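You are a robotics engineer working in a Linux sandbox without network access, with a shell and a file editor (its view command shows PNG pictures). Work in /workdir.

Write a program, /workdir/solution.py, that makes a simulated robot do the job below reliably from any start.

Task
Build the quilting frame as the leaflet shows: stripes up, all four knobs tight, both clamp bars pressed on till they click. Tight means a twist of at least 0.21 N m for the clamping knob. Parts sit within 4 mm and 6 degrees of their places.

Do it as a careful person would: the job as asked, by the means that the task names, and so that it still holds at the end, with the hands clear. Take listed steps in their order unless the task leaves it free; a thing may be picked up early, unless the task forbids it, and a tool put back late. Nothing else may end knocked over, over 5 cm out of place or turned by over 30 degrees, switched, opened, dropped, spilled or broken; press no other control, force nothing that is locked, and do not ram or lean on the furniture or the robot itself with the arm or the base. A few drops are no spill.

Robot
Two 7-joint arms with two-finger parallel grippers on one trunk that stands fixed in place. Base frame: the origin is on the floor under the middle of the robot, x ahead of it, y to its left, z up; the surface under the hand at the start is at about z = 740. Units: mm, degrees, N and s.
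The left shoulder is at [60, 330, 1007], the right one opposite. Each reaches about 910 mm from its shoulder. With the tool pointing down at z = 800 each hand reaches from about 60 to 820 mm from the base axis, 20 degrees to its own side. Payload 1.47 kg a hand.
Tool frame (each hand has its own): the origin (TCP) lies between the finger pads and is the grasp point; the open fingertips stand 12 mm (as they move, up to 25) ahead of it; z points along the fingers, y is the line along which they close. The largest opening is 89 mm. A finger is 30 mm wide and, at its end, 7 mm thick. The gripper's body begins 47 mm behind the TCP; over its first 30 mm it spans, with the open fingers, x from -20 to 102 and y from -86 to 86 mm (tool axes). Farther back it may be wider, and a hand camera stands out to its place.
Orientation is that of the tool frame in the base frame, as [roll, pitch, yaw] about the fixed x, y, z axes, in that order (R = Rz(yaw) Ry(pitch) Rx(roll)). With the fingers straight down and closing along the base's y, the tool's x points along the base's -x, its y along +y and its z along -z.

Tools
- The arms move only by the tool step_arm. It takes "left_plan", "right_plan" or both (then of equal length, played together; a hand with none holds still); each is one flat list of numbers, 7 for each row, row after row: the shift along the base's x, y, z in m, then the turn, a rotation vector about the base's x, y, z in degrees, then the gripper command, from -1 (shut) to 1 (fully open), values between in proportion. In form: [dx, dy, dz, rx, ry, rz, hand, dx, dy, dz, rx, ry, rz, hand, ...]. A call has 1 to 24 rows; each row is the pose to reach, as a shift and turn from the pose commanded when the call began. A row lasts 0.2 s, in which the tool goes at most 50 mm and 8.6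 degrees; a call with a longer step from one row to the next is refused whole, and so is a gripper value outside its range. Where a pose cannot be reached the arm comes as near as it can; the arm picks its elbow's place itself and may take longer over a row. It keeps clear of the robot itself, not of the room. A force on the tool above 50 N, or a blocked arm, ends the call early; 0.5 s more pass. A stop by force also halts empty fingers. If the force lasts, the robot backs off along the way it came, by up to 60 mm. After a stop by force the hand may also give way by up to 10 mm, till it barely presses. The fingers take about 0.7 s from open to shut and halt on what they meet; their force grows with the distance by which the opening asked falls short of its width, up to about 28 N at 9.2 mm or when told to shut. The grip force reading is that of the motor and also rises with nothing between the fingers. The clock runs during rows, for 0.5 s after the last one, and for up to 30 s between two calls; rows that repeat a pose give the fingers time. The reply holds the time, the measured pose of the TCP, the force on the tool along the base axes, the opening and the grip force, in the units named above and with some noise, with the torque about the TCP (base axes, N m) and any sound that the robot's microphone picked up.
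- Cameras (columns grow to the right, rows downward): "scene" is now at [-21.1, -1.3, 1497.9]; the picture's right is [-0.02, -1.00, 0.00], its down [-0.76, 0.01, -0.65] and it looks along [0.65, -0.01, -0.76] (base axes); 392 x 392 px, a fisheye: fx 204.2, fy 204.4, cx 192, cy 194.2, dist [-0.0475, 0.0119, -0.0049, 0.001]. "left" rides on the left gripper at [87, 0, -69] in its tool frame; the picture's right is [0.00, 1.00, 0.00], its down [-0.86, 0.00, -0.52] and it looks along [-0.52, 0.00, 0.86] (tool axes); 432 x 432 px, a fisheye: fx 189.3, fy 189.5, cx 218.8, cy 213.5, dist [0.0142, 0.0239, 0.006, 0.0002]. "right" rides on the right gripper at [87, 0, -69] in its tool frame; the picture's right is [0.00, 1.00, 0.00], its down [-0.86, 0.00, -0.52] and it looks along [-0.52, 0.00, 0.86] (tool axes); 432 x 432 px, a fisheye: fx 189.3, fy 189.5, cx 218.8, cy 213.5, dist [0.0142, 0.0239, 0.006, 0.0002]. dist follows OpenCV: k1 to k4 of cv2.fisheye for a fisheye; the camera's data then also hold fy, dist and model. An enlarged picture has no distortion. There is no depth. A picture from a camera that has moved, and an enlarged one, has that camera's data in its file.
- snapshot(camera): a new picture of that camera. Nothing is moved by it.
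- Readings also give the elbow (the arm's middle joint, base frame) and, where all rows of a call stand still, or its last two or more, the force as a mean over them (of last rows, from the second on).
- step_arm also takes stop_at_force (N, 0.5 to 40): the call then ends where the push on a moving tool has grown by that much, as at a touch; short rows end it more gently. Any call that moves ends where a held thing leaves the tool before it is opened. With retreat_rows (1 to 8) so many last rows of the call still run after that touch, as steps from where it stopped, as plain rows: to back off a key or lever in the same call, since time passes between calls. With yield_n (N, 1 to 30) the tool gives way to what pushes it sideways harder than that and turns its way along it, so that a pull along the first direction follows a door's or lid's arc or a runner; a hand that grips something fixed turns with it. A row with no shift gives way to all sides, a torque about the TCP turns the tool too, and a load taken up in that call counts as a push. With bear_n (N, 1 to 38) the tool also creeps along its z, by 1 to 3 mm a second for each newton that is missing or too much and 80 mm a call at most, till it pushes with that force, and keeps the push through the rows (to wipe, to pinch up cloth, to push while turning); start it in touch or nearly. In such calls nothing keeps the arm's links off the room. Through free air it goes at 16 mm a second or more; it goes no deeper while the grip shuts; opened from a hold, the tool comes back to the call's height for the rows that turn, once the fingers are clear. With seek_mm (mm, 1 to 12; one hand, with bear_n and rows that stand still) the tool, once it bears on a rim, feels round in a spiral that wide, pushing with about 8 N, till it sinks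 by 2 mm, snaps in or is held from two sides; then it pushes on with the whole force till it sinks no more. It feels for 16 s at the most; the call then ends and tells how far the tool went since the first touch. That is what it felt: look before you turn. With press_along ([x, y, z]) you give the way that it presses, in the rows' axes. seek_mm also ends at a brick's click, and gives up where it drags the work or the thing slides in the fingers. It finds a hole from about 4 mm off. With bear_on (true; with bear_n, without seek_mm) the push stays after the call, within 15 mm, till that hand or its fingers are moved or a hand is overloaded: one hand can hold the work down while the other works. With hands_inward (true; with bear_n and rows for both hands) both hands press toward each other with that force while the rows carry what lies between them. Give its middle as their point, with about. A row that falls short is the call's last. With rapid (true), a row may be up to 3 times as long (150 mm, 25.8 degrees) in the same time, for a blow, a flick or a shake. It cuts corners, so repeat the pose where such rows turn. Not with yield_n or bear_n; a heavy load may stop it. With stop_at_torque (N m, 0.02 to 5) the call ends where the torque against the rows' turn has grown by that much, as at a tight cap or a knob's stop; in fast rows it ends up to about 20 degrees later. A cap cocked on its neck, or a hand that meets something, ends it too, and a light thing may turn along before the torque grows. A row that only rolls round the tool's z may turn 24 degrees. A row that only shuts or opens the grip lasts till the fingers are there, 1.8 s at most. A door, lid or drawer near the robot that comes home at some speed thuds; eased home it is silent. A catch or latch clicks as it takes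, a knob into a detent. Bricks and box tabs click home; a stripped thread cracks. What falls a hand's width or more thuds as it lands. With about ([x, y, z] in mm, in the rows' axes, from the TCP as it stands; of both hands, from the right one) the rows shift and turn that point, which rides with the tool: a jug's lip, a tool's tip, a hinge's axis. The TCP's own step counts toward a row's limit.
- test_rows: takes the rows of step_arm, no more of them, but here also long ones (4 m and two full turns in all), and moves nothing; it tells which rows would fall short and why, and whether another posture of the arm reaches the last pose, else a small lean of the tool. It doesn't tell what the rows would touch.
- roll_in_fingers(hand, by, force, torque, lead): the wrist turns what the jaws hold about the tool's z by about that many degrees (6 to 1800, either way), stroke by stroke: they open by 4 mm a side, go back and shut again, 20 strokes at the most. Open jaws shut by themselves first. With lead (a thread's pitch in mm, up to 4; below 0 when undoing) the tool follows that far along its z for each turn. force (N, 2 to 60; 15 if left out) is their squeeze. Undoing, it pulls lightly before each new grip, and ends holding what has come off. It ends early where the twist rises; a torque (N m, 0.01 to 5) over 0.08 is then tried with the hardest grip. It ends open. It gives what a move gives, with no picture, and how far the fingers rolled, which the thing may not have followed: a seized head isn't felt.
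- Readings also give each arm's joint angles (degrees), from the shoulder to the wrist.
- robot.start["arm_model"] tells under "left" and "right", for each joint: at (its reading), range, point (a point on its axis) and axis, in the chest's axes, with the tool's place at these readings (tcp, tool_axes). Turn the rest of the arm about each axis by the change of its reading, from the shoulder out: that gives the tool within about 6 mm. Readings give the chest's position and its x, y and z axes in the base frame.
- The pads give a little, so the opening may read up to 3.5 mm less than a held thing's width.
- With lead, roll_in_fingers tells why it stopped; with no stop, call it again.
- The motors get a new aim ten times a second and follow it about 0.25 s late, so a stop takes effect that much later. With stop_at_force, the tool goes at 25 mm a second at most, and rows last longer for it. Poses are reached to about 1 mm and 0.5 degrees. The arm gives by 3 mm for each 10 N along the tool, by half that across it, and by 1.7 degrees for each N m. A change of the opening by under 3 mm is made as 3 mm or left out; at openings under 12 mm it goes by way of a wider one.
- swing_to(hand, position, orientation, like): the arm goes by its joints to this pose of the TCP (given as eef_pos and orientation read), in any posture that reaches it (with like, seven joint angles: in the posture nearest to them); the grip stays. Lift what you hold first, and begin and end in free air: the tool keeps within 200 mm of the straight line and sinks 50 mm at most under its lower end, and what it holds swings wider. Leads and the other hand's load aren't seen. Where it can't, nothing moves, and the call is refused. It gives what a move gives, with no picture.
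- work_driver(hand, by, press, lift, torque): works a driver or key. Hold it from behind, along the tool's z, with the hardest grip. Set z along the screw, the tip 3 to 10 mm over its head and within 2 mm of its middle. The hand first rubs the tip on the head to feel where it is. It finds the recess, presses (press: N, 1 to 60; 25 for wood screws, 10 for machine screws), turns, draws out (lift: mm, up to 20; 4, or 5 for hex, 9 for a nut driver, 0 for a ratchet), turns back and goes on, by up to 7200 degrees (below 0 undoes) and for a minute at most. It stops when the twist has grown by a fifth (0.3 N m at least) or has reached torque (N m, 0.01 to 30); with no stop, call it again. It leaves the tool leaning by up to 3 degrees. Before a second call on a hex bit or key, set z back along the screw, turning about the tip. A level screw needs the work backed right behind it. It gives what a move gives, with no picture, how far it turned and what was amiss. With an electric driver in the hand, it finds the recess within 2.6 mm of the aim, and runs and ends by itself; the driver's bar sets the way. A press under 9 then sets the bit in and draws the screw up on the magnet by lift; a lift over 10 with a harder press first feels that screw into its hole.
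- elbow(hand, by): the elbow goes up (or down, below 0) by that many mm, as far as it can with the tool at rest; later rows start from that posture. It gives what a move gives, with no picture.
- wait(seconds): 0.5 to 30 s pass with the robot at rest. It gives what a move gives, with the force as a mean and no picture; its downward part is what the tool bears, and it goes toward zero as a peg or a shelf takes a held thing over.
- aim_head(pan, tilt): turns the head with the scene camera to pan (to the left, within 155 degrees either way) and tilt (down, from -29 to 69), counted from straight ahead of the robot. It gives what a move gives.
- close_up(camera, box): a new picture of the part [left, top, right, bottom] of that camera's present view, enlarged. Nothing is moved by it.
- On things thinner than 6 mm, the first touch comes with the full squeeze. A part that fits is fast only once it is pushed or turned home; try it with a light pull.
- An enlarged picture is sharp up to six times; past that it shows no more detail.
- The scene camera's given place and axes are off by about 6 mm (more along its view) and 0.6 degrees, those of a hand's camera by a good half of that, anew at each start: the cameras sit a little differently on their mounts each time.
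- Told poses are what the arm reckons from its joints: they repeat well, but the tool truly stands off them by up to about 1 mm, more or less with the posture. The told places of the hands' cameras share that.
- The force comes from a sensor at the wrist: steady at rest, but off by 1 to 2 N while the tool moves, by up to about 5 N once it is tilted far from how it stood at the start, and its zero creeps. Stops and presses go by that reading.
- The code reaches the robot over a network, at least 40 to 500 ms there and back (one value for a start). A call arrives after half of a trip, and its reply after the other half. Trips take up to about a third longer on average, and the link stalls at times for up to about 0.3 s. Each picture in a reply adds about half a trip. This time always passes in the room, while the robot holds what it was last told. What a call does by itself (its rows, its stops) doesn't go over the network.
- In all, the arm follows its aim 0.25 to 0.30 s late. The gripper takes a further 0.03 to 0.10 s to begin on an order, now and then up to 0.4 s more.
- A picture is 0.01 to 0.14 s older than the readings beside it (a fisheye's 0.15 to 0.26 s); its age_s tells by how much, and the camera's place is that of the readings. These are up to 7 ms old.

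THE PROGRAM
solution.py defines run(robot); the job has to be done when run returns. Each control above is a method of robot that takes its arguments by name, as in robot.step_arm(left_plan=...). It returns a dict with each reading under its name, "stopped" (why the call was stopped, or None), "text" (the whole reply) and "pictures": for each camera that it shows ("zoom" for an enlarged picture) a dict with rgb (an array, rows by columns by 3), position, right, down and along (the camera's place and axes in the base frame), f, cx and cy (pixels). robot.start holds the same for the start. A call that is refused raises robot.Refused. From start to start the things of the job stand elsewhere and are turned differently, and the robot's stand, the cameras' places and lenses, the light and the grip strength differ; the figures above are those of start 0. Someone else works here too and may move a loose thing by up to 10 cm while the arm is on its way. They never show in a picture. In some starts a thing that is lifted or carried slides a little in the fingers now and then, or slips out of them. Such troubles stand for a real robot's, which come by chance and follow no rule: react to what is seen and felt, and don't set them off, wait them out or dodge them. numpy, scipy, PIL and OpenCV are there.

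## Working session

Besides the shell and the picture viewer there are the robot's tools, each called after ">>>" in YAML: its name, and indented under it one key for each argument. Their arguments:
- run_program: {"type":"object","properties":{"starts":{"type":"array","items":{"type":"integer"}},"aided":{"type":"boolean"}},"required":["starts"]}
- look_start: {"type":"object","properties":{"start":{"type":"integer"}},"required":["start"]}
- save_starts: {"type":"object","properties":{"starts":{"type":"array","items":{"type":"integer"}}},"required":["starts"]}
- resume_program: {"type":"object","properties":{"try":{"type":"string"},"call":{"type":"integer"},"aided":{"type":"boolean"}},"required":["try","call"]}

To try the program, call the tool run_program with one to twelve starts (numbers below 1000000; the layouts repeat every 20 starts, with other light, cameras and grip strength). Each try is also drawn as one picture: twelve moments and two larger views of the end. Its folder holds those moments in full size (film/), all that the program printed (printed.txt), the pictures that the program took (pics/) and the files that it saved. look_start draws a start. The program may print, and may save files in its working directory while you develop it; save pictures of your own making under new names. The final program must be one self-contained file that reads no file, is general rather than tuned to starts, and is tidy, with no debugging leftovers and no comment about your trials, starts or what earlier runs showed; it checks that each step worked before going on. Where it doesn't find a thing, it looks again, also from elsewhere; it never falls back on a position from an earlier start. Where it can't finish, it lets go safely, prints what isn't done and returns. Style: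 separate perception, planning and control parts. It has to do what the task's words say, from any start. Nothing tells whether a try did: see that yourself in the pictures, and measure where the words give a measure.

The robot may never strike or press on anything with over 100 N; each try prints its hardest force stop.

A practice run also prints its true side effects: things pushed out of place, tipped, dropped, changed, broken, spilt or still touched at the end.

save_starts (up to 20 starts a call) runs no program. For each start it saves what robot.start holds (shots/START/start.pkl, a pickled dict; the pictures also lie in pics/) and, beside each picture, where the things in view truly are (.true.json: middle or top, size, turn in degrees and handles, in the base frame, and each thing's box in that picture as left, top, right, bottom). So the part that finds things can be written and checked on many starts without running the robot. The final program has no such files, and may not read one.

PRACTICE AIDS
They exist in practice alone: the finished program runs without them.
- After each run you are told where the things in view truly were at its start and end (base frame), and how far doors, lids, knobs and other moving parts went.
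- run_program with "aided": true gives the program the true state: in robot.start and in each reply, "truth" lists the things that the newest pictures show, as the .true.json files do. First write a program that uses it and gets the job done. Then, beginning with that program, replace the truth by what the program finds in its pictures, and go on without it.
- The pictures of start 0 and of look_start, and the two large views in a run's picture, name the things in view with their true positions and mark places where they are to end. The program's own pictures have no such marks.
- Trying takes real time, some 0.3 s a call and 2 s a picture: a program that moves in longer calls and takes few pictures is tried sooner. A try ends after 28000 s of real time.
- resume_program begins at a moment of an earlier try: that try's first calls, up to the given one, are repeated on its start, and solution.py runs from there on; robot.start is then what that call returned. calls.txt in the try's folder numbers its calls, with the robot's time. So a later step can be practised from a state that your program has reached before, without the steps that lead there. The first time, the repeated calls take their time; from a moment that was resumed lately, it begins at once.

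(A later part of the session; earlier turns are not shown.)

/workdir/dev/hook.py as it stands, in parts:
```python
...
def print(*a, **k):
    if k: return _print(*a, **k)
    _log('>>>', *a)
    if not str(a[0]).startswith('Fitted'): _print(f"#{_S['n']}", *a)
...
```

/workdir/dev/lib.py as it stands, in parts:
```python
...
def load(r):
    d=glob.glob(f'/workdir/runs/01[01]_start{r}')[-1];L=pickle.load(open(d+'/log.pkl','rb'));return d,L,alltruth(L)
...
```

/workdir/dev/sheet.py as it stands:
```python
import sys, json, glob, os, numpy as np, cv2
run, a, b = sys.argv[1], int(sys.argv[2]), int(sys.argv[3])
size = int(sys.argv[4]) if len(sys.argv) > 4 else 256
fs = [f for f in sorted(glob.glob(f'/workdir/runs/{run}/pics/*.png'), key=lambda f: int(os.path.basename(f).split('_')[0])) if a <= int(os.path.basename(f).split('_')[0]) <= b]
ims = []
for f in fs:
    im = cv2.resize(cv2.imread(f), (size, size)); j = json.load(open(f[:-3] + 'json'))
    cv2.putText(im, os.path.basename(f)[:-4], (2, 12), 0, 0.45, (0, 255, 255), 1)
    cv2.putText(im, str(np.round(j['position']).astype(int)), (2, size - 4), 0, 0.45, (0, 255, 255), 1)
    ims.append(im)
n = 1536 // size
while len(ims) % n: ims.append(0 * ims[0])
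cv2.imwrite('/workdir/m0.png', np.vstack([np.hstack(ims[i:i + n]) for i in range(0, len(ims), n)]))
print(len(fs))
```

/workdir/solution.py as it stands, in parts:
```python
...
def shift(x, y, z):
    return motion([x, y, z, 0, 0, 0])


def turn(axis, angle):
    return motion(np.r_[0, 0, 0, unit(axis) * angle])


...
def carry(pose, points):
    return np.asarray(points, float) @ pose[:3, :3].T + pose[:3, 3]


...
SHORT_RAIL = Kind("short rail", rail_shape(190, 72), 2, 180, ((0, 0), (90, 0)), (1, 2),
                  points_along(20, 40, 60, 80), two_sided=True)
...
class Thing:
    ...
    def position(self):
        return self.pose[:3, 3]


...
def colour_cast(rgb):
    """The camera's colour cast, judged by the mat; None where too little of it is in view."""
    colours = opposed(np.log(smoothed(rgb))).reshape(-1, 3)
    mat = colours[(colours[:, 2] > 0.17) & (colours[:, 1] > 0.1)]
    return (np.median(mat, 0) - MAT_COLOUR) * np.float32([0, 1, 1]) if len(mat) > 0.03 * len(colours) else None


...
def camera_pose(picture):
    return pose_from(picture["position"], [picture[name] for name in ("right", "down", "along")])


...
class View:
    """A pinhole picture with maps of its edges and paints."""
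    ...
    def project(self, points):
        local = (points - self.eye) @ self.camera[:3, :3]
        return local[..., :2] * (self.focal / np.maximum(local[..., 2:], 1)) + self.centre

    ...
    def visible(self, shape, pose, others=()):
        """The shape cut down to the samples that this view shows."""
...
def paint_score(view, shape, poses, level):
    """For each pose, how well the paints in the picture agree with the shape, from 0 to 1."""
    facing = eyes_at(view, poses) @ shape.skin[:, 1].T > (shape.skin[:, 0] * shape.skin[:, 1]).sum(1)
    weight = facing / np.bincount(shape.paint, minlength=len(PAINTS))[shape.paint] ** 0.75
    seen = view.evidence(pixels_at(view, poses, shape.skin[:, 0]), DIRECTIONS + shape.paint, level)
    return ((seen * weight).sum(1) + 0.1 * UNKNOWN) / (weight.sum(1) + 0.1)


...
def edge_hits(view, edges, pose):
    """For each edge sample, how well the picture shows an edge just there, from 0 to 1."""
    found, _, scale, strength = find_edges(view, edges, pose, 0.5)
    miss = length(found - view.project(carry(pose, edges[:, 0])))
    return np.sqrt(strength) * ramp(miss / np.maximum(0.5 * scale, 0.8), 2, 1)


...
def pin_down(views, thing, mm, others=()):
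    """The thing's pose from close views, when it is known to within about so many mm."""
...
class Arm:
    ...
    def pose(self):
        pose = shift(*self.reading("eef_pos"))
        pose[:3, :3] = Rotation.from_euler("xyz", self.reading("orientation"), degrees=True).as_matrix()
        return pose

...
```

```bash
cd /workdir && cat src/c_planning.py
```

```text
# ======================================================================================
# Planning: the frame, free room, grasps and ways
# ======================================================================================

SIDES = {"left": 1, "right": -1}
DOWN = turn(Y, 180)                 # the tool pointing down, its camera toward the robot
WRIST_RANGE = 160.0                 # how far the last joint is turned either way
HALF_TABLE = 590.0                  # the hands stay this near to the middle of the mat
ELBOW_ROOM = 425.0                  # and the right elbow this near, as a wall runs along that end of the table
LOOKING_OPENING = 50.0
SHOULDERS = {side: np.array([60, 330 * sign, 1007]) for side, sign in SIDES.items()}
COLUMNS = [prism(circle(160, x, y, 12), TABLE_TOP, z + 80, GREY, 60) for x, y, z in SHOULDERS.values()]


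@dataclass(eq=False)
class Slot:
    """The place of one part, in the base's own axes."""
    kind: Kind
    seat: np.ndarray
    entry: float        # how far above its seat the part first meets its guide
    stop: float         # how far above its seat it comes to rest before it is screwed or pressed home
    guide: Shape        # what it goes into or onto
    perch: tuple = ()   # a shift from the seat that sets the part on the rail beside its guide
    filled: bool = False
    fast: bool = False  # its part has been screwed tight or has clicked

    @property
    def shape(self):
        return self.kind.shape.at(self.seat)

    def lies_on(self, other):
        mine, theirs = self.shape.points[:, :2], other.shape.points[:, :2]
        shared = np.minimum(mine.max(0), theirs.max(0)) - np.maximum(mine.min(0), theirs.min(0))
        return self.seat[2, 3] > other.seat[2, 3] and (shared > 0).all()


def frame_slots():
    """All places, in the order of the leaflet."""
    def legs(xs, ys):
        return union(LEG.shape.at(shift(x, y, 49)) for x in xs for y in ys)

    xs, ys, lengthwise = (-72, 72), (-115, 115), turn(Z, 90)
    rails = {x: shift(x, 0, 88) @ lengthwise for x in xs}
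    return ([Slot(LEG, shift(x, y, 49), 16, 0, BASE.shape) for x in xs for y in ys]
            + [Slot(SHORT_RAIL, shift(0, y, 76), 34, 0, legs(xs, [y])) for y in ys]
            + [Slot(LONG_RAIL, rails[x], 22, 0, legs([x], ys)) for x in xs]
            + [Slot(KNOB, shift(x, y, 102.5), 10, 7.5, legs([x], [y]), (0, -0.4 * y, 0)) for x in xs for y in ys]
            + [Slot(BAR, shift(0, 0, 12) @ rails[x], 8, 2, LONG_RAIL.shape.at(rails[x]), (0, 10, 8)) for x in xs])


class Scene:
    """What is known of the table: the frame so far, the loose parts and the things around them."""

    def __init__(self, base):
        self.base, self.mat = base, Thing(MAT, placed(base.pose, [*base.position[:2], MAT_TOP]))
        self.slots, self.loose, self.props = frame_slots(), [], []

    def seat(self, slot):
        return self.base.pose @ slot.seat

    def open_slots(self, kind):
        return [slot for slot in self.slots if slot.kind is kind and not slot.filled]

    def frame(self):
        """The base with the parts fitted so far, in its own axes."""
        return BASE.shape + union(slot.shape for slot in self.slots if slot.filled)

    def topmost(self):
        """The filled slots that no other fitted part lies on."""
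        filled = [slot for slot in self.slots if slot.filled]
        return [slot for slot in filled if not any(other.lies_on(slot) for other in filled)]

    def things(self, but=None):
        fitted = [Thing(slot.kind, self.seat(slot)) for slot in self.slots if slot.filled]
        return [thing for thing in [self.base] + fitted + self.props + self.loose if thing is not but]

    def rise(self, slot, pose):
        """How far the highest end of a part is above its seat in the slot."""
        local = inverse(self.seat(slot)) @ pose
        ends = slot.kind.shape.points * [1, 1, 0]
        return carry(local, ends)[:, 2].max() if slot.kind is not KNOB else local[2, 3]

    def slot_around(self, part):
        """The open slot that a part has already entered, if any."""
        for slot in self.open_slots(part.kind):
            offset = part.position - self.seat(slot)[:3, 3]
            askew = abs(part.pose[:3, 0] @ self.seat(slot)[:3, 1]) if part.kind.symmetry == 180 else 0
            if length(offset[:2]) < 4 and offset[2] < slot.entry - 1.5 and tilt(part.pose) < 10 and askew < 0.05:
                return slot
        return None


def cloud(points, margin):
    """Points, each with the room that it needs."""
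    return np.c_[points, np.broadcast_to(margin, len(points))]


@lru_cache(maxsize=None)
def hand_cloud(opening, closed):
    """The hand as it closes from one opening to another; the fingertips may come nearest to things."""
    points = hand_shape(opening).points + (fingertip(closed) - fingertip(opening)) * Z
    return cloud(points, np.interp(fingertip(closed) - points[:, 2], [0, 6, 40, 80], [0.8, 2.5, 4, 7]))


class Room:
    """What the hand and its load have to keep clear of."""

    def __init__(self, scene, but=None):
        shapes = [thing.shape for thing in scene.things(but) + [scene.mat]] + COLUMNS
        self.solids = [shape.solids for shape in shapes]
        self.low, self.high = (np.array([end(shape.points, 0) for shape in shapes]) for end in (np.min, np.max))
        self.middle = scene.mat.position[1]

    def clear(self, pose, body, spare=0.0):
        points, margin = carry(pose, body[:, :3]), body[:, 3] + spare
        if (points[:, 2] - margin).min() < TABLE_TOP or abs(points[:, 1] - self.middle).max() > HALF_TABLE:
            return False
        most = margin.max()
        near = (self.low < points.max(0) + most).all(1) & (self.high > points.min(0) - most).all(1)
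        for index in np.flatnonzero(near):
            close = np.flatnonzero(points[:, 2] < self.high[index, 2] + most)
            close = close[((points[close] > self.low[index] - most) & (points[close] < self.high[index] + most)).all(1)]
            if any((depth(planes, points[close]) < margin[close]).any() for planes in self.solids[index]):
                return False
        return True

    def open_to(self, pose, body):
        """Whether the hand fits at a pose and can come to it from above."""
        return self.clear(pose, body) and all(self.clear(raised(backed(pose, 25), up), body) for up in (0, 35, 70))


def raised(pose, mm):
    return shift(0, 0, mm) @ pose


def backed(tool, mm):
    return tool @ shift(0, 0, -mm)


def lean(tool):
    return angle_between(tool[:3, 2], -Z)


def tool_pose(position, yaw, leaning=(0, 0, 0)):
    return motion(np.r_[position, leaning]) @ turn(Z, yaw) @ DOWN


def coordinates(tool):
    """A tool pose as position, lean from straight down (a rotation vector) and yaw."""
    leaning = turn_onto(-Z, tool[:3, 2])
    return np.r_[tool[:3, 3], step_of(leaning)[3:], heading(-(leaning.T @ tool)[:3, 0])]


def line(start, end, mm=45.0):
    """Tool poses from one set of coordinates to another, one for each row, easing off at both ends."""
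    change = end - start
    count = int(np.ceil(max(length(change[:3]) / mm, (length(change[3:6]) + abs(change[6])) / 8) - 1e-3))
    shares = np.r_[np.arange(0.5, count), count, count] / count if count else []
    return [tool_pose(point[:3], point[6], point[3:6]) for point in start + np.outer(shares, change)]


def straight(start, goal, mm=45.0):
    first, last = coordinates(start), coordinates(goal)
    last[6] = first[6] + wrap(last[6] - first[6])
    return line(first, last, mm)


def posture(side, tools):
    """About how far the wrist is from the shoulder, and the last joint's angle, at a tool pose (or poses)."""
    axis = tools[..., :3, 2]
    flange = tools[..., :3, 3] - 247 * axis - SHOULDERS[side]
    forearm = unit(flange * [1, 1, 0]) - 0.3 * Z
    outward = unit(forearm - axis * (forearm * axis).sum(-1, keepdims=True))
    angle = np.arctan2((outward * tools[..., :3, 1]).sum(-1), (outward * tools[..., :3, 0]).sum(-1))
    return length(flange - 76 * outward), SIDES[side] * np.degrees(angle)


def hand_room(side, tool):
    """How much nearer the wrist and the camera may come to the other arm's shoulder."""
    wrist, camera = carry(tool, [-200 * Z, CAMERA]) - SHOULDERS[side] * [1, -1, 0]
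    return min(length(wrist[:2]) - np.interp(wrist[2], [975, 1080, 1180], [172, 190, 215]),
               length(camera[:2]) - np.interp(camera[2], [900, 975], [92, 165]))


def strain(side, tool):
    """How awkward a tool pose is for an arm; infinite out of reach."""
    stretches, room = posture(side, np.array([tool, raised(tool, 40)]))[0], hand_room(side, raised(tool, 60))
    folded, stretched = stretches.min(), stretches.max()
    if folded < 178 or stretched > 640 or room < 0:
        return np.inf
    return (lean(tool) / 20) ** 2 + max(stretched - 560, 230 - folded, 0) / 25 + max(50 - room, 0) / 10


def reach_cost(side, position):
    """How awkward a place is for an arm, with the tool leaning if need be."""
    leans = [0 * X] + [angle * axis for angle in (20, -20, 35, -35) for axis in (X, Y)]
    return min(40, *(strain(side, tool_pose(position + 30 * Z, 0, leaning)) for leaning in leans))


def wrist_cost(side, tool, wanted=0.0):
    angle = posture(side, tool)[1]
    return abs(angle - wanted) / 150 + max(abs(angle) - WRIST_RANGE + 15, 0) / 5


def routes(start, goal, body, room):
    """Ways up, across and down, as low as is clear: level or sloping, with the tool turning either way round."""
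    def at_least(point, height):
        return np.r_[point[:2], max(point[2], height), point[3:]]

    first, last = coordinates(start), coordinates(goal)
    short, (lower, higher) = wrap(last[6] - first[6]), sorted((first[2], last[2]))
    for lowest, angle in itertools.product((higher, lower + 30, lower), (short, short - np.copysign(360, short))):
        last[6] = first[6] + angle
        for height in np.arange(lowest, higher + 260, 20):
            leave, arrive = at_least(first, height), at_least(last, height)
            if all(room.clear(pose, body, 12) for pose in line(leave, arrive, 30)):
                yield line(first, leave) + line(leave, arrive) + line(arrive, last)
                break


def way_through(side, linkage, angles, start, stops, dip, body, room, allowed=lambda path: True):
    """An allowed path for an arm through these poses, or None; the last mm before each, the dip, run along the tool."""
    def leeway(tool, elbow):
        return np.array([elbow[1] - room.middle + ELBOW_ROOM, hand_room(side, tool)])

    path = []
    for stop in stops:
        before = backed(stop, dip)
        for way in routes(start, before, body, room):
            way += [stop, stop, before] * (dip > 0)
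            after = linkage.track(angles, way, leeway)
            if after is not None and allowed(path + way):
                break
        else:
            return None
        path, angles, start = path + way, after, before
    return path


def plain_stance(side, x, aside):
    """A tool pose high above the table, and the arm's joint angles there with the elbow straight up."""
    place = np.array([x, SIDES[side] * aside, 1080])
    yaw = outward_yaw(side, place)
    return tool_pose(place, yaw), np.array([SIDES[side] * wrap(180 - yaw), -23, 0, 121, 0, 82, 0])


def home(side):
    return plain_stance(side, 400, 220)


def parking(scene, side):
    """The stance beside the mat in which an arm is out of the other's way."""
    return plain_stance(side, 350, np.clip(SIDES[side] * scene.mat.position[1] + 470, 400, 600))


def camera_at(position, yaw, leaning=(0, 0, 0)):
    """The tool pose that puts the hand's camera at a position."""
    return tool_pose(position, yaw, leaning) @ shift(*-CAMERA)


def outward_yaw(side, position):
    """The yaw at which the wrist is in the middle of its range."""
    return heading(position - SHOULDERS[side]) + 180


def look_pairs(scene, side, part, yaw):
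    """Pairs of tool poses, side by side above a part, from which the camera sees it; the best first."""
    room, body = Room(scene), hand_cloud(LOOKING_OPENING, LOOKING_OPENING)
    points, others = part.shape.skin[:, 0], solids_of(scene.things(part))
    height = max(part.position[2] + 130, points[:, 2].max() + 90)
    middle = part.position[:2]
    for name, shoulder in SHOULDERS.items():
        outward = middle - shoulder[:2]
        middle = shoulder[:2] + unit(outward) * np.clip(length(outward), 250, 640 if name == side else np.inf)

    def pose_and_cost(extra, aside):
        for up in range(0, 160, 20):
            tool = tool_pose([*middle, height + up], yaw + extra) @ shift(0, aside, 0)
            if room.clear(tool, body, 14):
                hidden = blocked(carry(tool, CAMERA), points, others, -1).mean()
                return tool, strain(side, tool) + wrist_cost(side, tool) + 10 * hidden + up / 50
        return None, np.inf

    pairs = []
    for extra, dislike in ((0, 0), (180, 3), (90, 5), (-90, 5)):
        options = [pose_and_cost(extra, aside) for aside in (-100, -50, 0, 50, 100)]
        pairs += [(dislike + abs(index - 1) + first[1] + second[1], [first[0], second[0]])
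                  for index, (first, second) in enumerate(zip(options, options[2:]))]
    return [pair for cost, pair in sorted(pairs, key=lambda pair: pair[0]) if cost < np.inf]


@dataclass
class Grasp:
    cost: float
    tool: np.ndarray
    width: int
    opening: int

    @property
    def body(self):
        return hand_cloud(self.opening, self.width)


def closing_lines(part):
    """Directions along which the fingers can close on a part, each with a cost."""
    axes = part.pose[:3, :3].T
    if part.kind is KNOB:
        if abs(axes[2, 2]) > 0.985:
            return [(turn(Z, yaw)[:3, 0], 0) for yaw in range(0, 180, 15)]
        across = unit(np.cross(axes[2], Z))
        return [(carry(turn(Z, yaw), across), cost) for yaw, cost in ((0, 0), (15, 25), (-15, 25), (90, 80))]
    lines = []
    for axis in axes[list(part.kind.grip_axes)]:
        slant = abs(90 - angle_between(axis, Z))
        lines += [(axis, 0)] * (slant < 50) + [(unit(axis * [1, 1, 0.5]), slant / 8)] * (15 < slant < 35)
        lines += [(unit(axis * [1, 1, 0]), slant / 4)] * (3 < slant < 55)
    return lines


def grasps(side, part):
    """Ways to take a part, the best first; those that leave the tool upright once the part is are liked."""
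    found, points = [], part.shape.points
    for closing, cost in closing_lines(part):
        steepest = unit(closing * closing[2] - Z)
        square = angle_between(np.cross(closing, steepest), part.pose[:3, 2]) - 90
        pitches = {0, -8, 8, -15, 15, -30, 30, -45, 45, -55, 55, round(square) * (abs(square) < 25)}
        for pitch, sign in itertools.product(sorted(pitches), (1, -1)):
            tool, axis = np.eye(4), turn(closing, pitch)[:3, :3] @ steepest
            tool[:3, :3] = np.c_[np.cross(sign * closing, axis), sign * closing, axis]
            askew = min(angle_between(axis, -part.pose[:3, 2]), 90 if part.kind.symmetry == 180 else 180)
            for rank, hold in enumerate(carry(part.pose, part.kind.holds)):
                width = int(round(np.ptp(points[length(points - hold) < 19] @ closing)))
                at_hold = backed(placed(tool, hold), fingertip(width))
                price = (cost + rank * (1 + rank / 6) + strain(side, at_hold) + wrist_cost(side, at_hold)
                         + (askew / 20) ** 2 + min(askew, 20) / 5)
                uphill = 9 * np.sign(tool[2, 0])
                bites = [(0, 4.5, 0), (0, 2.5, 1.5), (0, 0.5, 4)] + [(uphill, 3, 8), (uphill, 1, 10)] * (abs(pitch) > 5)
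                found += [Grasp(price + shallow + narrow, at_hold @ shift(aside, 0, bite), width, width + 2 * gap)
                          for aside, bite, shallow in bites for gap, narrow in ((9, 0), (5, 1.2), (3, 6))]
    return sorted((grasp for grasp in found if grasp.cost < np.inf), key=lambda grasp: grasp.cost)


@dataclass
class Release:
    """Where the tool lets a part go: in a slot, or on a spot from which to take it again."""
    cost: float
    tool: np.ndarray
    opening: int
    slot: Slot | None = None


def roomy_opening(room, tool, width):
    """The widest useful opening for which the hand has room at a pose, or None."""
    return next((width + 2 * gap for gap in (9, 5) if room.open_to(tool, hand_cloud(width + 2 * gap, width))), None)


def insertions(scene, room, side, load, width, slot):
    """Ways to put a held part (its pose is in the tool frame) into its slot, the best first."""
    is_knob = load.kind is KNOB
    tools = [scene.seat(slot) @ turn(Z, yaw) @ inverse(load.pose) for yaw in range(0, 360, load.kind.symmetry or 15)]
    if lean(tools[0]) > (10 if is_knob else 22) or length(load.position[:2]) > 56:
        return
    wound_back = SIDES[side] * 135 * is_knob
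    costs = [strain(side, raised(tool, slot.entry)) + wrist_cost(side, tool, wound_back) for tool in tools]
    for index in np.argsort(costs)[:18:3] if is_knob else np.argsort(costs):
        opening = costs[index] < np.inf and roomy_opening(room, raised(tools[index], 2), width)
        if opening:
            yield Release(costs[index], tools[index], opening, slot)


def free_spots(scene, part):
    """Spots of the mat that both arms reach, well away from other things and near to the part."""
    taken = np.concatenate([thing.shape.points for thing in scene.things(part)])
    distance = KDTree(taken[taken[:, 2] < 900, :2])
    spots = carry(scene.mat.pose, [[x, y, 0] for x in range(-125, 126, 25) for y in range(-375, 376, 25)])
    costs = [max(strain(side, tool_pose(spot + 30 * Z, 0)) for side in SIDES) + length(spot - part.position) / 150
             + max(75 - distance.query(spot[:2])[0], 0) / 5 for spot in spots]
    best = []
    for index in np.argsort(costs):
        if len(best) < 8 and all(length(spots[index] - other) > 60 for other, _ in best):
            best.append((spots[index], costs[index]))
    return best


def way_out(scene, part):
    """The short slide over the table that gives a hemmed-in part most room."""
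    distance = KDTree(np.concatenate([thing.shape.points for thing in scene.things(part)]))

    def room_after(slide):
        inward = -length((part.position + slide - scene.mat.position) / [40, 100, np.inf])
        return inward + sum(min(distance.query(part.shape.points + share * slide)[0].min(), 25) for share in (0.3, 1))

    return max((35 * turn(Z, yaw)[:3, 0] for yaw in range(0, 360, 20)), key=room_after)


def trestles(scene, kind):
    """Places where a long part can lie across two fitted ones, with room for a finger under it."""
    if kind is BAR and not scene.open_slots(KNOB):
        return [scene.base.pose @ shift(0, y, 111) for y in (-115, 115)]
    if kind is LONG_RAIL and not scene.open_slots(SHORT_RAIL):
        return [scene.base.pose @ shift(x, 0, 82) @ turn(Z, 90) for x in (-40, 0, 40)]
    return []


def set_downs(scene, room, side, load, width, spots):
    """Ways to lay a held part down, as nearly upright as the hand has room for."""
    kind, body = load.kind, cloud(load.kind.shape.points, 9)
    upright = placed(inverse(load.pose), 0)
    toward = np.cross(upright[:3, 2], -Z) if 1 < lean(upright) < 179 else X
    if kind.symmetry == 180 and lean(upright) > 120:
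        toward = X * np.sign(toward[0] or 1)
    for remaining in np.arange(0, lean(upright) + 10, 10):
        attitude = turn(toward, remaining)
        if lean(attitude @ upright) > 95:
            continue
        heights = carry(attitude, body[:, :3])[:, 2]
        places = [(cost, shift(*spot - heights.min() * Z) @ turn(Z, yaw))
                  for spot, cost in spots for yaw in range(0, 360, 30)]
        places += [(0, trestle @ shift(0, 0, -heights[abs(body[:, 0]) > 60].min()) @ turn(Z, yaw))
                   for trestle in trestles(scene, kind) for yaw in (0, 180)]
        tools = np.array([place @ attitude @ inverse(load.pose) for _, place in places])
        fits = [(carry(tool, hand_cloud(width + 10, width)[::7, :3])[:, 2].min() > MAT_TOP) for tool in tools[[0, -1]]]
        if not any(fits):
            continue
        costs = [cost + strain(side, tool) + wrist_cost(side, tool) for (cost, _), tool in zip(places, tools)]
        count = 0
        for index in np.argsort(costs):
            tool = raised(tools[index], 1.5)
            opening = costs[index] < np.inf and count < 4 and roomy_opening(room, tool, width)
            if opening and room.clear(raised(tool, 16) @ load.pose, body):
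                count += 1
                yield Release(20 + remaining + costs[index], tool, opening)


def releases(scene, room, side, load, width, slot, spots):
    """Ways to get rid of a held part: into the slot if that can be done, else down for a new grip."""
    direct = insertions(scene, room, side, load, width, slot) if slot else ()
    return itertools.chain(direct, set_downs(scene, room, side, load, width, spots))


def plan_moves(scene, side, part, slot, count):
    """Some grasps that the hand has room for, each with a release; the best first."""
    room, spots, plans, tried = Room(scene, part), free_spots(scene, part), [], set()
    for grasp in grasps(side, part):
        key = tuple(np.round(grasp.tool[:3, :3], 2).ravel())
        if key in tried or not room.open_to(grasp.tool, grasp.body):
            continue
        tried.add(key)
        load = Thing(part.kind, inverse(grasp.tool) @ part.pose)
        options = releases(scene, room, side, load, grasp.width, slot, spots)
        plans += [(grasp, release) for release in itertools.islice(options, 2)]
        if len(tried) >= count:
            break
    return sorted(plans, key=lambda plan: plan[0].cost + plan[1].cost)


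def next_task(scene, kind, setbacks):
    """Which arm takes which loose part to which slot, so that the other parts of the kind go well too."""
    def option(part, slot):
        seat = scene.seat(slot)[:3, 3]
        return min((reach_cost(side, part.position) + reach_cost(side, seat) / 2 + length(seat - part.position) / 100
                    - SIDES[side] * (seat + part.position)[1] / 1000 + 8 * setbacks[part, side], side)
                   for side in SIDES)

    def urgency(pair):
        part = pair[0]
        tries = sum(setbacks[part, side] for side in SIDES)
        return tries // 2, part.position[2] < 830, tilt(part.pose) < 25, option(*pair)

    parts, slots = [part for part in scene.loose if part.kind is kind], scene.open_slots(kind)
    pairings = [list(zip(parts, order)) for order in itertools.permutations(slots)]
    part, slot = min(min(pairings, key=lambda pairs: sum(option(*pair)[0] for pair in pairs)), key=urgency)
    return option(part, slot)[1], part, slot


def squared(hold, kind):
    """A part's pose in the tool frame once the pads have centred it and laid its nearest face flat."""
    if kind.grip_axes:
        axes = hold[:3, list(kind.grip_axes)].T
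        axis = axes[abs(axes[:, 1]).argmax()]
        if abs(axis[1]) > 0.93:
            pads = shift(0, 0, 18)
            hold = pads @ turn_onto(axis, Y * np.sign(axis[1])) @ inverse(pads) @ hold
    points = carry(hold, kind.shape.points)
    between = points[(abs(points[:, 0]) < 15) & (points[:, 2] < 25), 1]
    return shift(0, -(between.min() + between.max()) / 2, 0) @ hold if len(between) else hold
```

```bash
cd /workdir && python3 dev/sheet.py 035_start301 205 330 256
```

```text
33
```

View /workdir/m0.png

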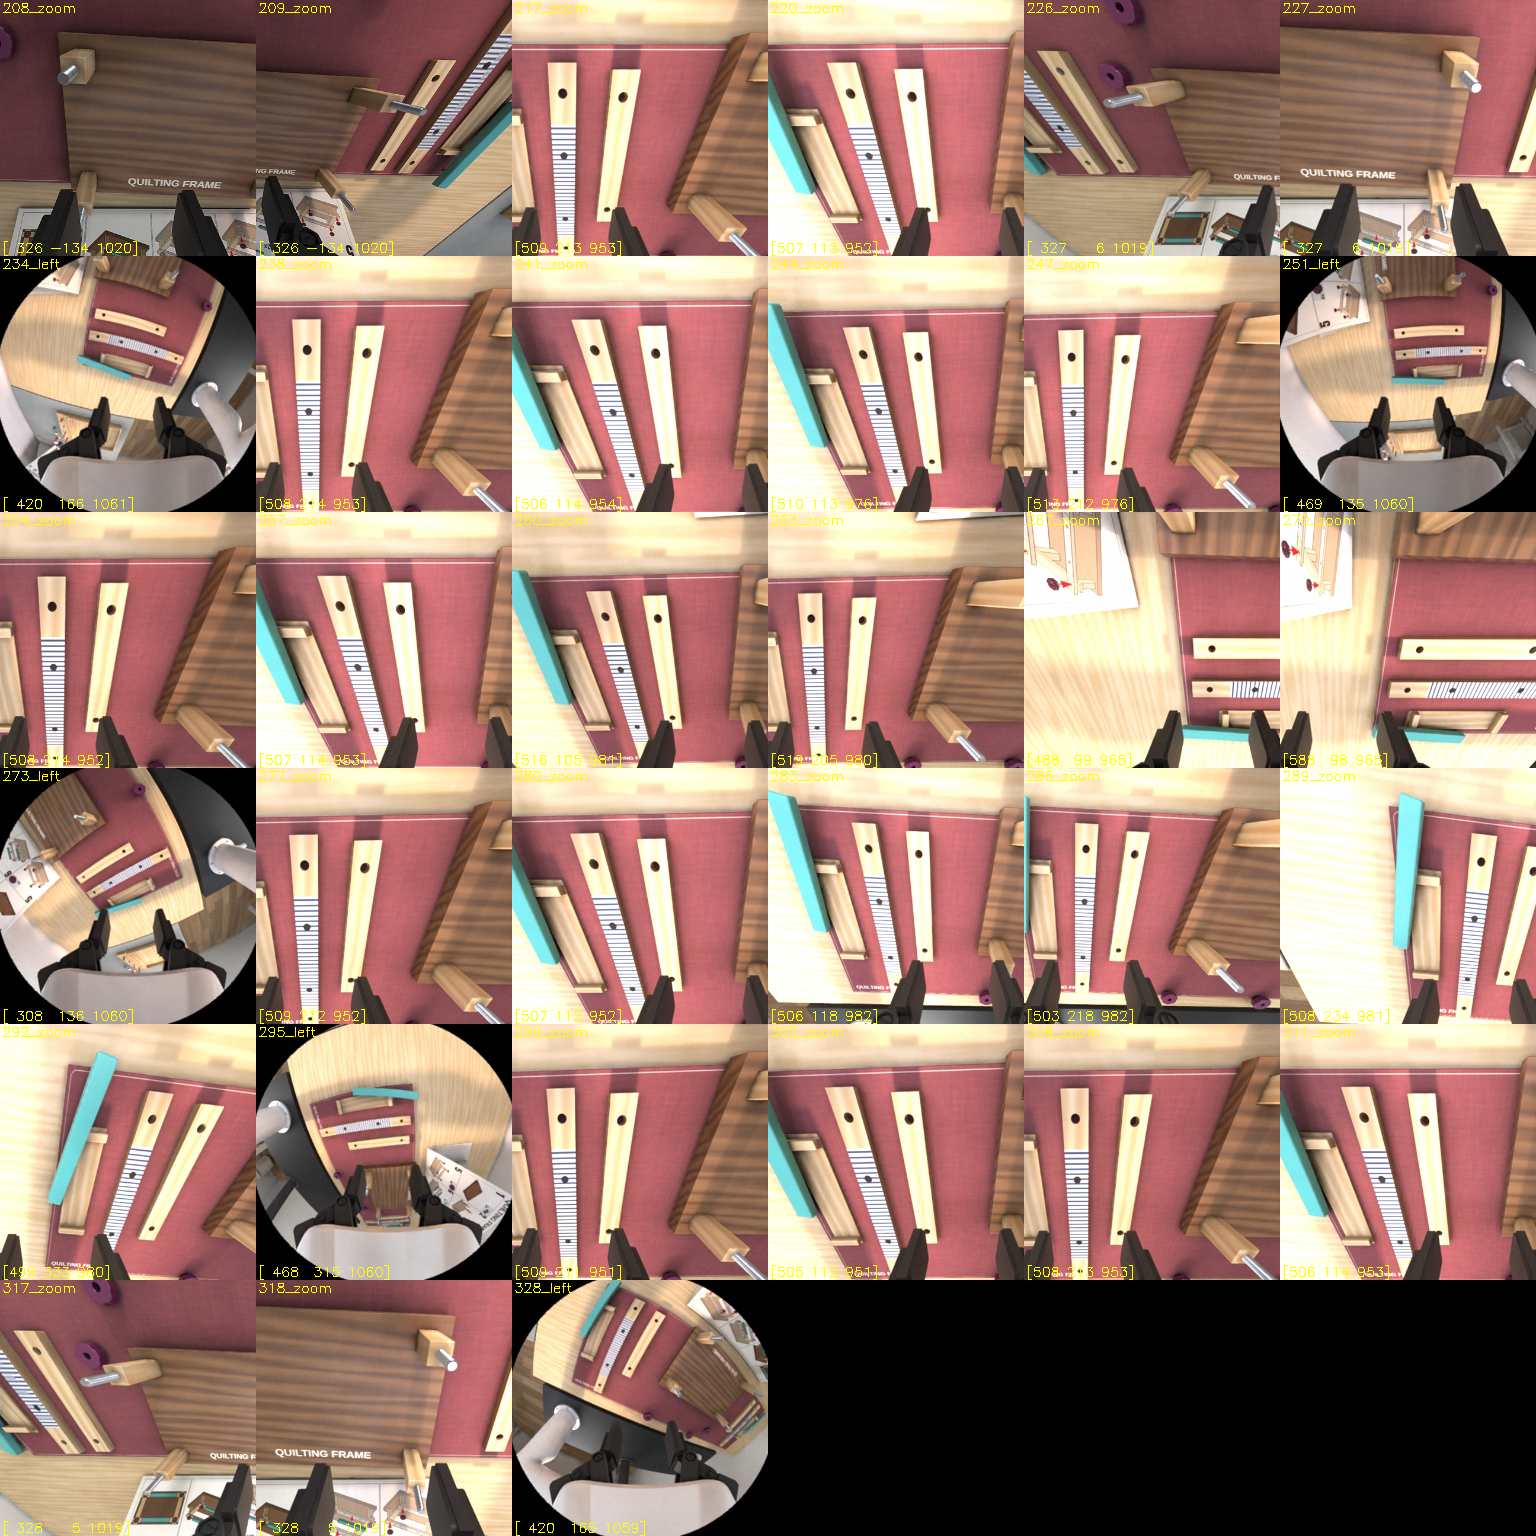

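```bash
cd /workdir && cat > dev/t_glare.py <<'E'
import sys, json, numpy as np, cv2
exec(open('/workdir/dev/_sol.py').read())
def pic(run, name):
    j = json.load(open(f'/workdir/runs/{run}/pics/{name}.json')); j['rgb'] = cv2.imread(f'/workdir/runs/{run}/pics/{name}.png')[..., ::-1].copy(); return j
run = '035_start301'
import glob, os
first = sorted(glob.glob(f'/workdir/runs/{run}/pics/00*_left.png'))[0]
cast = colour_cast(cv2.imread(first)[..., ::-1]); print(first, 'cast', cast)
true = shift(420, 165, 754) @ turn(Z, -1)
for a, b in (('217', '220'), ('238', '241'), ('254', '257'), ('277', '280')):
    views = []
    for n in (a, b):
        p = pic(run, n + '_zoom')
        views.append(View(p['rgb'], cast, camera_pose(p), p['f'], (p['cx'], p['cy']), 220)); views[-1].rgb = p['rgb']
    found = pin_down(views, Thing(SHORT_RAIL, true), 8)
    print(a, b, 'score', round(found.score, 2), found.position.round(1))
    for v in views:
        part = v.visible(SHORT_RAIL.shape, found.pose)
        top = (part.paint == WOOD) & (part.skin[:, 1, 2] > 0.5)
        px = v.project(carry(found.pose, part.skin[top, 0])).astype(int)
        rgb = v.rgb[px[:, 1], px[:, 0]]
        print('   edges', edge_hits(v, part.edges, found.pose).mean().round(2), 'paint', paint_score(v, part, found.pose[None], 0).round(2), 'top rgb', np.percentile(rgb, [10, 50, 90], axis=0).astype(int).tolist())
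E
cp solution.py dev/_sol.py && python3 dev/t_glare.py; ls runs/035_start301/pics | head
```

```text
/workdir/runs/035_start301/pics/000_left.png cast [0.         0.08361876 0.01948428]
217 220 score 0.56 [420.2 162.6 754.4]
   edges 0.79 paint [0.6] top rgb [[253, 246, 185], [255, 254, 205], [255, 255, 226]]
   edges 0.73 paint [0.42] top rgb [[253, 253, 215], [255, 255, 239], [255, 255, 255]]
238 241 score 0.48 [420.2 162.7 755. ]
   edges 0.78 paint [0.5] top rgb [[252, 253, 195], [255, 255, 218], [255, 255, 238]]
   edges 0.73 paint [0.4] top rgb [[253, 252, 209], [255, 255, 234], [255, 255, 254]]
254 257 score 0.6 [420.3 161.8 754.6]
   edges 0.91 paint [0.73] top rgb [[252, 230, 172], [255, 250, 194], [255, 255, 213]]
   edges 0.58 paint [0.38] top rgb [[252, 252, 205], [255, 255, 229], [255, 255, 252]]
277 280 score 0.54 [420.3 163.2 755. ]
   edges 0.76 paint [0.59] top rgb [[253, 245, 184], [255, 254, 206], [255, 255, 225]]
   edges 0.7 paint [0.42] top rgb [[252, 252, 202], [255, 255, 225], [255, 255, 246]]
000_left.json
000_left.png
000_right.json
000_right.png
000_scene.json
000_scene.png
001_left.json
001_left.png
002_right.json
002_right.png
```

```bash
cd /workdir && python3 - <<'E'
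import glob,os,json,numpy as np
run='035_start301'
calls=[l.split() for l in open(f'runs/{run}/calls.txt')]
fs=sorted(glob.glob(f'runs/{run}/pics/*.json'),key=lambda f:int(os.path.basename(f).split('_')[0]))
for f in fs:
    k=int(os.path.basename(f).split('_')[0]); j=json.load(open(f))
    if 'zoom' not in f and k>330: print(os.path.basename(f)[:-5], calls[k-1][1], np.round(j['position']).astype(int), end=' | ')
E
```

```text
344_left 503.1 [ 468  136 1060] | 367_left 536.9 [ 308  135 1060] | 396_left 578.9 [ 420  166 1060] | 411_left 595.7 [ 468  135 1061] | 427_left 621.6 [ 308  136 1060] | 460_left 662.5 [ 420  166 1059] | 481_left 691.3 [ 467  136 1060] | 504_left 719.9 [ 307  135 1060] | 520_left 743.2 [ 468  316 1061] | 535_left 762.7 [ 308  315 1060] | 558_right 789.9 [ 468  -64 1060] | 567_right 798.0 [ 307  -64 1060] | 589_right 823.1 [ 466 -263 1061] | 656_right 921.1 [ 409 -332 1060] | 684_right 965.0 [ 465 -262 1060] | 699_right 984.4 [ 466 -443 1061] | 702_right 989.2 [ 306 -264 1061] | 720_right 1024.7 [ 306 -443 1060] | 736_right 1043.0 [ 467  -63 1061] | 755_right 1066.8 [ 305  -63 1061] | 767_left 1085.3 [ 467  137 1060] | 789_left 1112.9 [ 307  136 1060] | 811_left 1145.9 [ 467  316 1060] | 833_left 1178.4 [ 307  315 1061] | 875_left 1246.3 [ 173  133 1060] | 893_left 1276.9 [ 306  137 1060] | 916_left 1305.2 [ 306  316 1061] | 944_left 1345.0 [ 178   90 1061] | 960_left 1373.5 [ 308  137 1061] | 984_right 1415.6 [ 305  -63 1061] | 1009_left 1444.0 [ 308  315 1060] | 1040_left 1485.2 [ 171  162 1061] | 1062_left 1512.8 [ 306  136 1061] | 1083_left 1537.5 [ 306  317 1061] | 1106_right 1569.1 [ 306  -63 1060] | 1185_left 1688.0 [ 440   -1 1061] | 1208_right 1716.4 [ 431 -179 1060] | 1233_right 1751.0 [ 466 -264 1061] | 1254_right 1784.0 [ 466  -63 1061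] | 1257_right 1786.2 [ 306 -264 1060] | 1281_right 1820.0 [ 306  -64 1060] | 1296_right 1841.1 [ 466 -444 1061] | 1315_right 1868.5 [ 306 -443 1061] | 1339_left 1906.2 [ 467  135 1060] | 1348_left 1919.7 [ 307  136 1060] | 1373_left 1950.3 [ 467  316 1061] | 1382_left 1962.3 [ 307  315 1060] | 1409_left 1998.1 [ 416  288 1061] | Traceback (most recent call last):
  File "<stdin>", line 7, in <module>
IndexError: list index out of range
```

```bash
cd /workdir && python3 dev/sheet.py 035_start301 1100 1235 256
```

```text
40
```

View /workdir/m0.png

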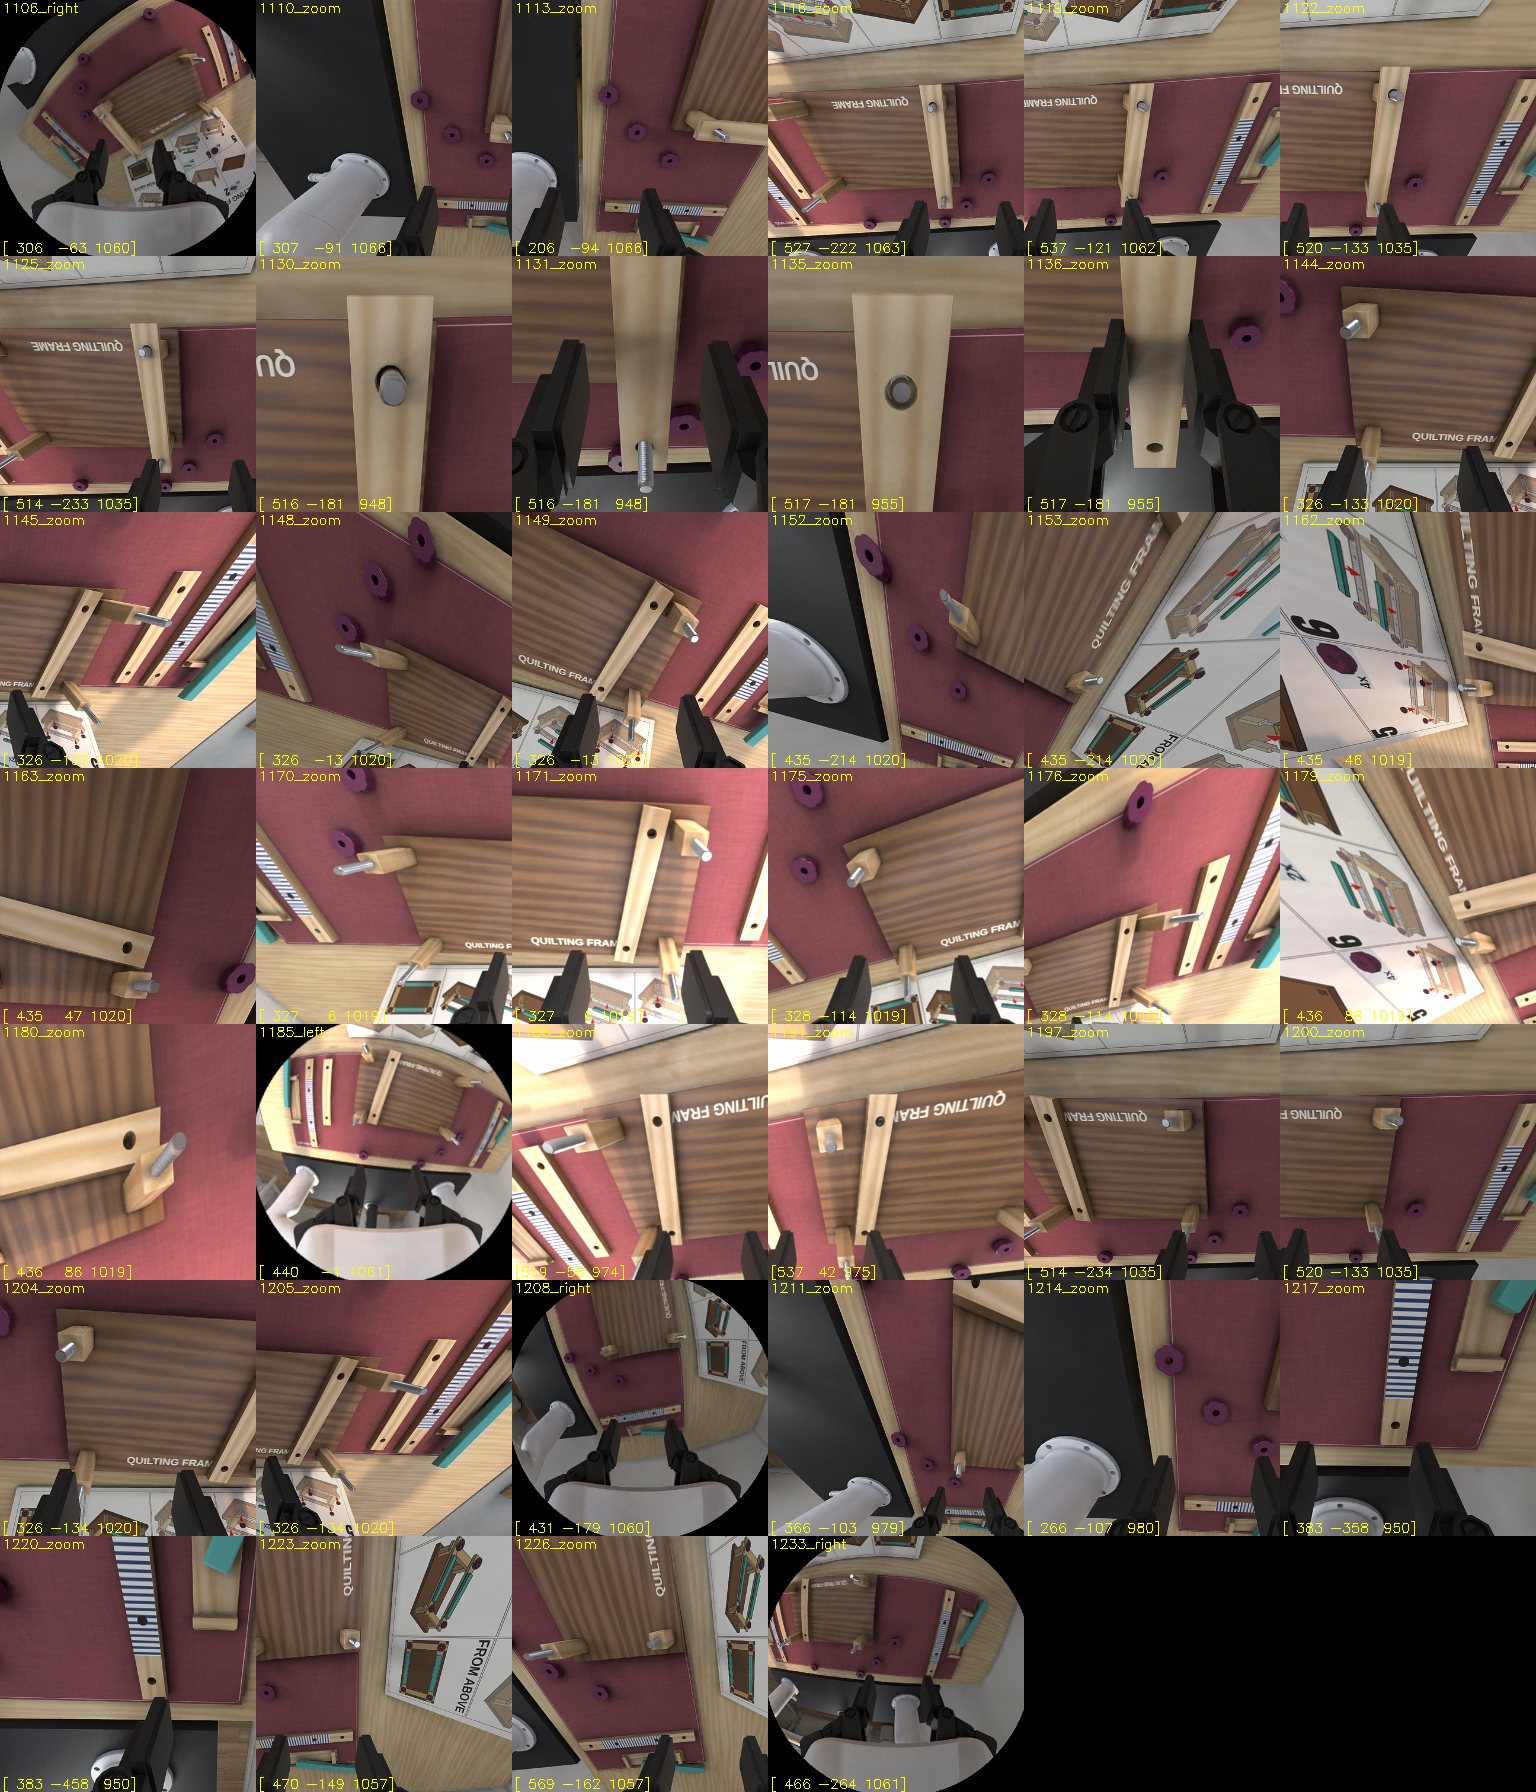

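```bash
cd /workdir && cat dev/t_dim3.py; echo ------; cat dev/replay.py | head -60; echo ------; sed -n 80,140p dev/hook.py; cat dev/ed.py; nproc
```

```text
from lib import *
C=pickle.load(open('cal.pkl','rb'));which=sys.argv[1];D=[]
if which=='base':
  for r in RUNS[:8]:
    d,L,TR=load(r);b=[t for t in TR if t['name']=='frame base'][0]
    for l in L:
        if l['tag']=='cal':
            v=closeview(l,*C[r,l['side']],300);P,s=best_fit([v],BASE.shape,[shift(*b['centre'])@turn(Z,b['yaw']+90)],spreads(2,.5));v.maps=v.maps[:1];D.append(([v],P,759))
else:
  kind={'leg':LEG,'short':SHORT_RAIL,'long':LONG_RAIL}[which]
  for run in ('003','004','005','006','007'):
    for l in pickle.load(open(glob.glob(f'/workdir/runs/{run}*')[0]+'/log.pkl','rb')):
        if 'box' not in l or not l.get('truth'): continue
        l.setdefault('opening',89)
        v=closeview(l,*C[20,l['side']]) if 0 else closeview(l)
        for t in l['truth']:
            if NAMES.get(t['name']) is kind:
                P,s=best_fit([v],kind.shape,[shift(*t['centre'])@turn(Z,t['yaw'])]*3,spreads(4,.7))
                if s>.7 and len(v.visible(kind.shape,P).edges)>40: D.append(([v],P,t['centre'][2]))
  for r in RUNS:
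    d,L,TR=load(r)
    for l in L:
        if l['tag']=='bar' and which!='leg':
            v=closeview(l,*C[r,l['side']])
            for t in l['truth']:
                if NAMES.get(t['name']) is kind:
                    P,s=best_fit([v],kind.shape,[shift(*t['centre'])@turn(Z,t['yaw'])]*2,spreads(2,.7))
                    if s>.7 and len(v.visible(kind.shape,P).edges)>60: D.append(([v],P,t['centre'][2]))
print(which,len(D))
def shape(p):
    if which=='base':
        s=prism(rectangle(190,280),-11,11,BROWN,10,p[0])
        for x,y in itertools.product((-72,72),(-115,115)): s=marked(s,rectangle(p[1],p[1],x,y),11,DARK,2.5)
        return s
    if which=='leg': return prism(rectangle(20,20),-54,p[0],WOOD,4,p[1])+prism(circle(p[2]),21,p[3],GREY,4,p[4])
    size,hole=(190,72) if which=='short' else(280,115)
    s=prism(rectangle(size,26),-6,6,WOOD,5,p[0])
    for x,h in itertools.product((-hole,hole),(-6,6)): s=marked(s,circle(p[1],x),h,DARK)
    if which=='long': s=marked(marked(marked(s,rectangle(p[2],p[3]),6,STRIPES,6),circle(p[4],-50),6,DARK),circle(p[4],50),6,DARK)
    return s
p=np.array({'base':[.6,21],'leg':[21,.6,8,55,.6],'short':[.6,9.3],'long':[.6,9.3,170,25.9,8]}[which],float)
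def ev(p,show=False):
    S=shape(p);tot=[];err=[]
    for V,P,z in D:
        Q=refine(V,S,P,spreads(3,3));e=[]
        for v in V:
            ed=v.visible(S,Q).edges;f,n,sc,st=find_edges(v,ed,Q,.7);e+=list(st*np.exp(-.5*(length(f-v.project(carry(Q,ed[:,0])))/sc/.3)**2))
        tot.append(np.mean(e));err.append(Q[2,3]-z)
    if show: print(which,'z',np.median(err),np.std(err))
    return np.mean(tot)
best=ev(p,True)
for it in range(2):
    for i in range(len(p)):
        for dlt in(.3,-.3):
            while True:
                q=p.copy();q[i]+=dlt/(1+it);s=ev(q)
                if s<=best or q[i]<0: break
                p,best=q,s
print(which,p,best)
ev(p,True)
------
from lib import *
import re, os
from PIL import Image
class Run:
    def __init__(s, name):
        s.d = f'/workdir/runs/{name}'; s.R = pickle.load(open(s.d + '/replies.pkl', 'rb')); s.T = open(s.d + '/trace.txt').read().split('\n')
        files = sorted(glob.glob(s.d + '/pics/*_zoom.png'), key=lambda f: int(os.path.basename(f).split('_')[0]))
        calls = [i for i, (n, kw, r) in enumerate(s.R) if n == 'close_up' and isinstance(r, dict)]
        assert len(files) == len(calls), (len(files), len(calls))
        s.file = dict(zip(calls, files)); s.corr = {}
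        for l in s.T:
            m = re.match(r'#(\d+) t\d+ calibrate \[(.*)\]', l)
            if m:
                i = max(c for c in calls if c <= int(m[1])); s.corr[s.R[i][1]['camera']] = motion(np.array(m[2].split(), float))
        s.cast = {c: colour_cast(np.array(Image.open(f'{s.d}/pics/000_{c}.png').convert('RGB'))) for c in SIDES}
    def state(s, i):
        while not (isinstance(s.R[i][2], dict) and 'left_eef_pos' in s.R[i][2]): i -= 1
        return s.R[i][2]
    def tool(s, i, side):
        r = s.state(i); T = shift(*r[side + '_eef_pos']); T[:3, :3] = Rotation.from_euler('xyz', r[side + '_orientation'], degrees=True).as_matrix(); return T
    def view(s, i):
        n, kw, r = s.R[i]; side = kw['camera']; p = r['pictures']['zoom']; rgb = np.array(Image.open(s.file[i]).convert('RGB'))
        hand = hand_shape(round(s.state(i)[side + '_opening'])).at(s.tool(i, side)).solids[:8]
        return View(rgb, 0 if s.cast[side] is None else s.cast[side], camera_pose(p) @ s.corr.get(side, np.eye(4)), p['f'], (p['cx'], p['cy']), 200, hand)
    def lines(s, pat):
        return [(int(l[1:].split()[0]), l) for l in s.T if l.startswith('#') and re.search(pat, l)]
    def truth(s, i):
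        while not (isinstance(s.R[i][2], dict) and s.R[i][2].get('truth')): i -= 1
        return s.R[i][2]['truth']
    def examine_views(s, i):
        """close-ups of the last two stops before call i"""
        out, stops = [], 0
        while stops < 2:
            while s.R[i][0] != 'close_up': i -= 1
            while s.R[i][0] == 'close_up': out.append(i); i -= 1
            stops += 1
        return [s.view(j) for j in sorted(out)]
------
    if not str(a[0]).startswith('Fitted'): _print(f"#{_S['n']}", *a)
_run = run
def run(robot):
    try: _run(_Proxy(robot))
    except Exception: _log(traceback.format_exc()); _print(traceback.format_exc()[-600:])
    finally: pickle.dump(_REC, open('replies.pkl', 'wb'))
def sub(path, old, new):
    s=open(path).read()
    assert s.count(old)==1, (s.count(old), path, old[:60])
    open(path,'w').write(s.replace(old,new))
def between(path, a, b, new):
    s=open(path).read(); assert s.count(a)==1,(s.count(a),a); i=s.index(a); j=s.index(b,i)
    open(path,'w').write(s[:i]+new+s[j:])
A,B,C,D=('/workdir/src/'+n for n in ('a_geometry.py','b_perception.py','c_planning.py','d_control.py'))
H='/workdir/dev/hook.py'
2
```

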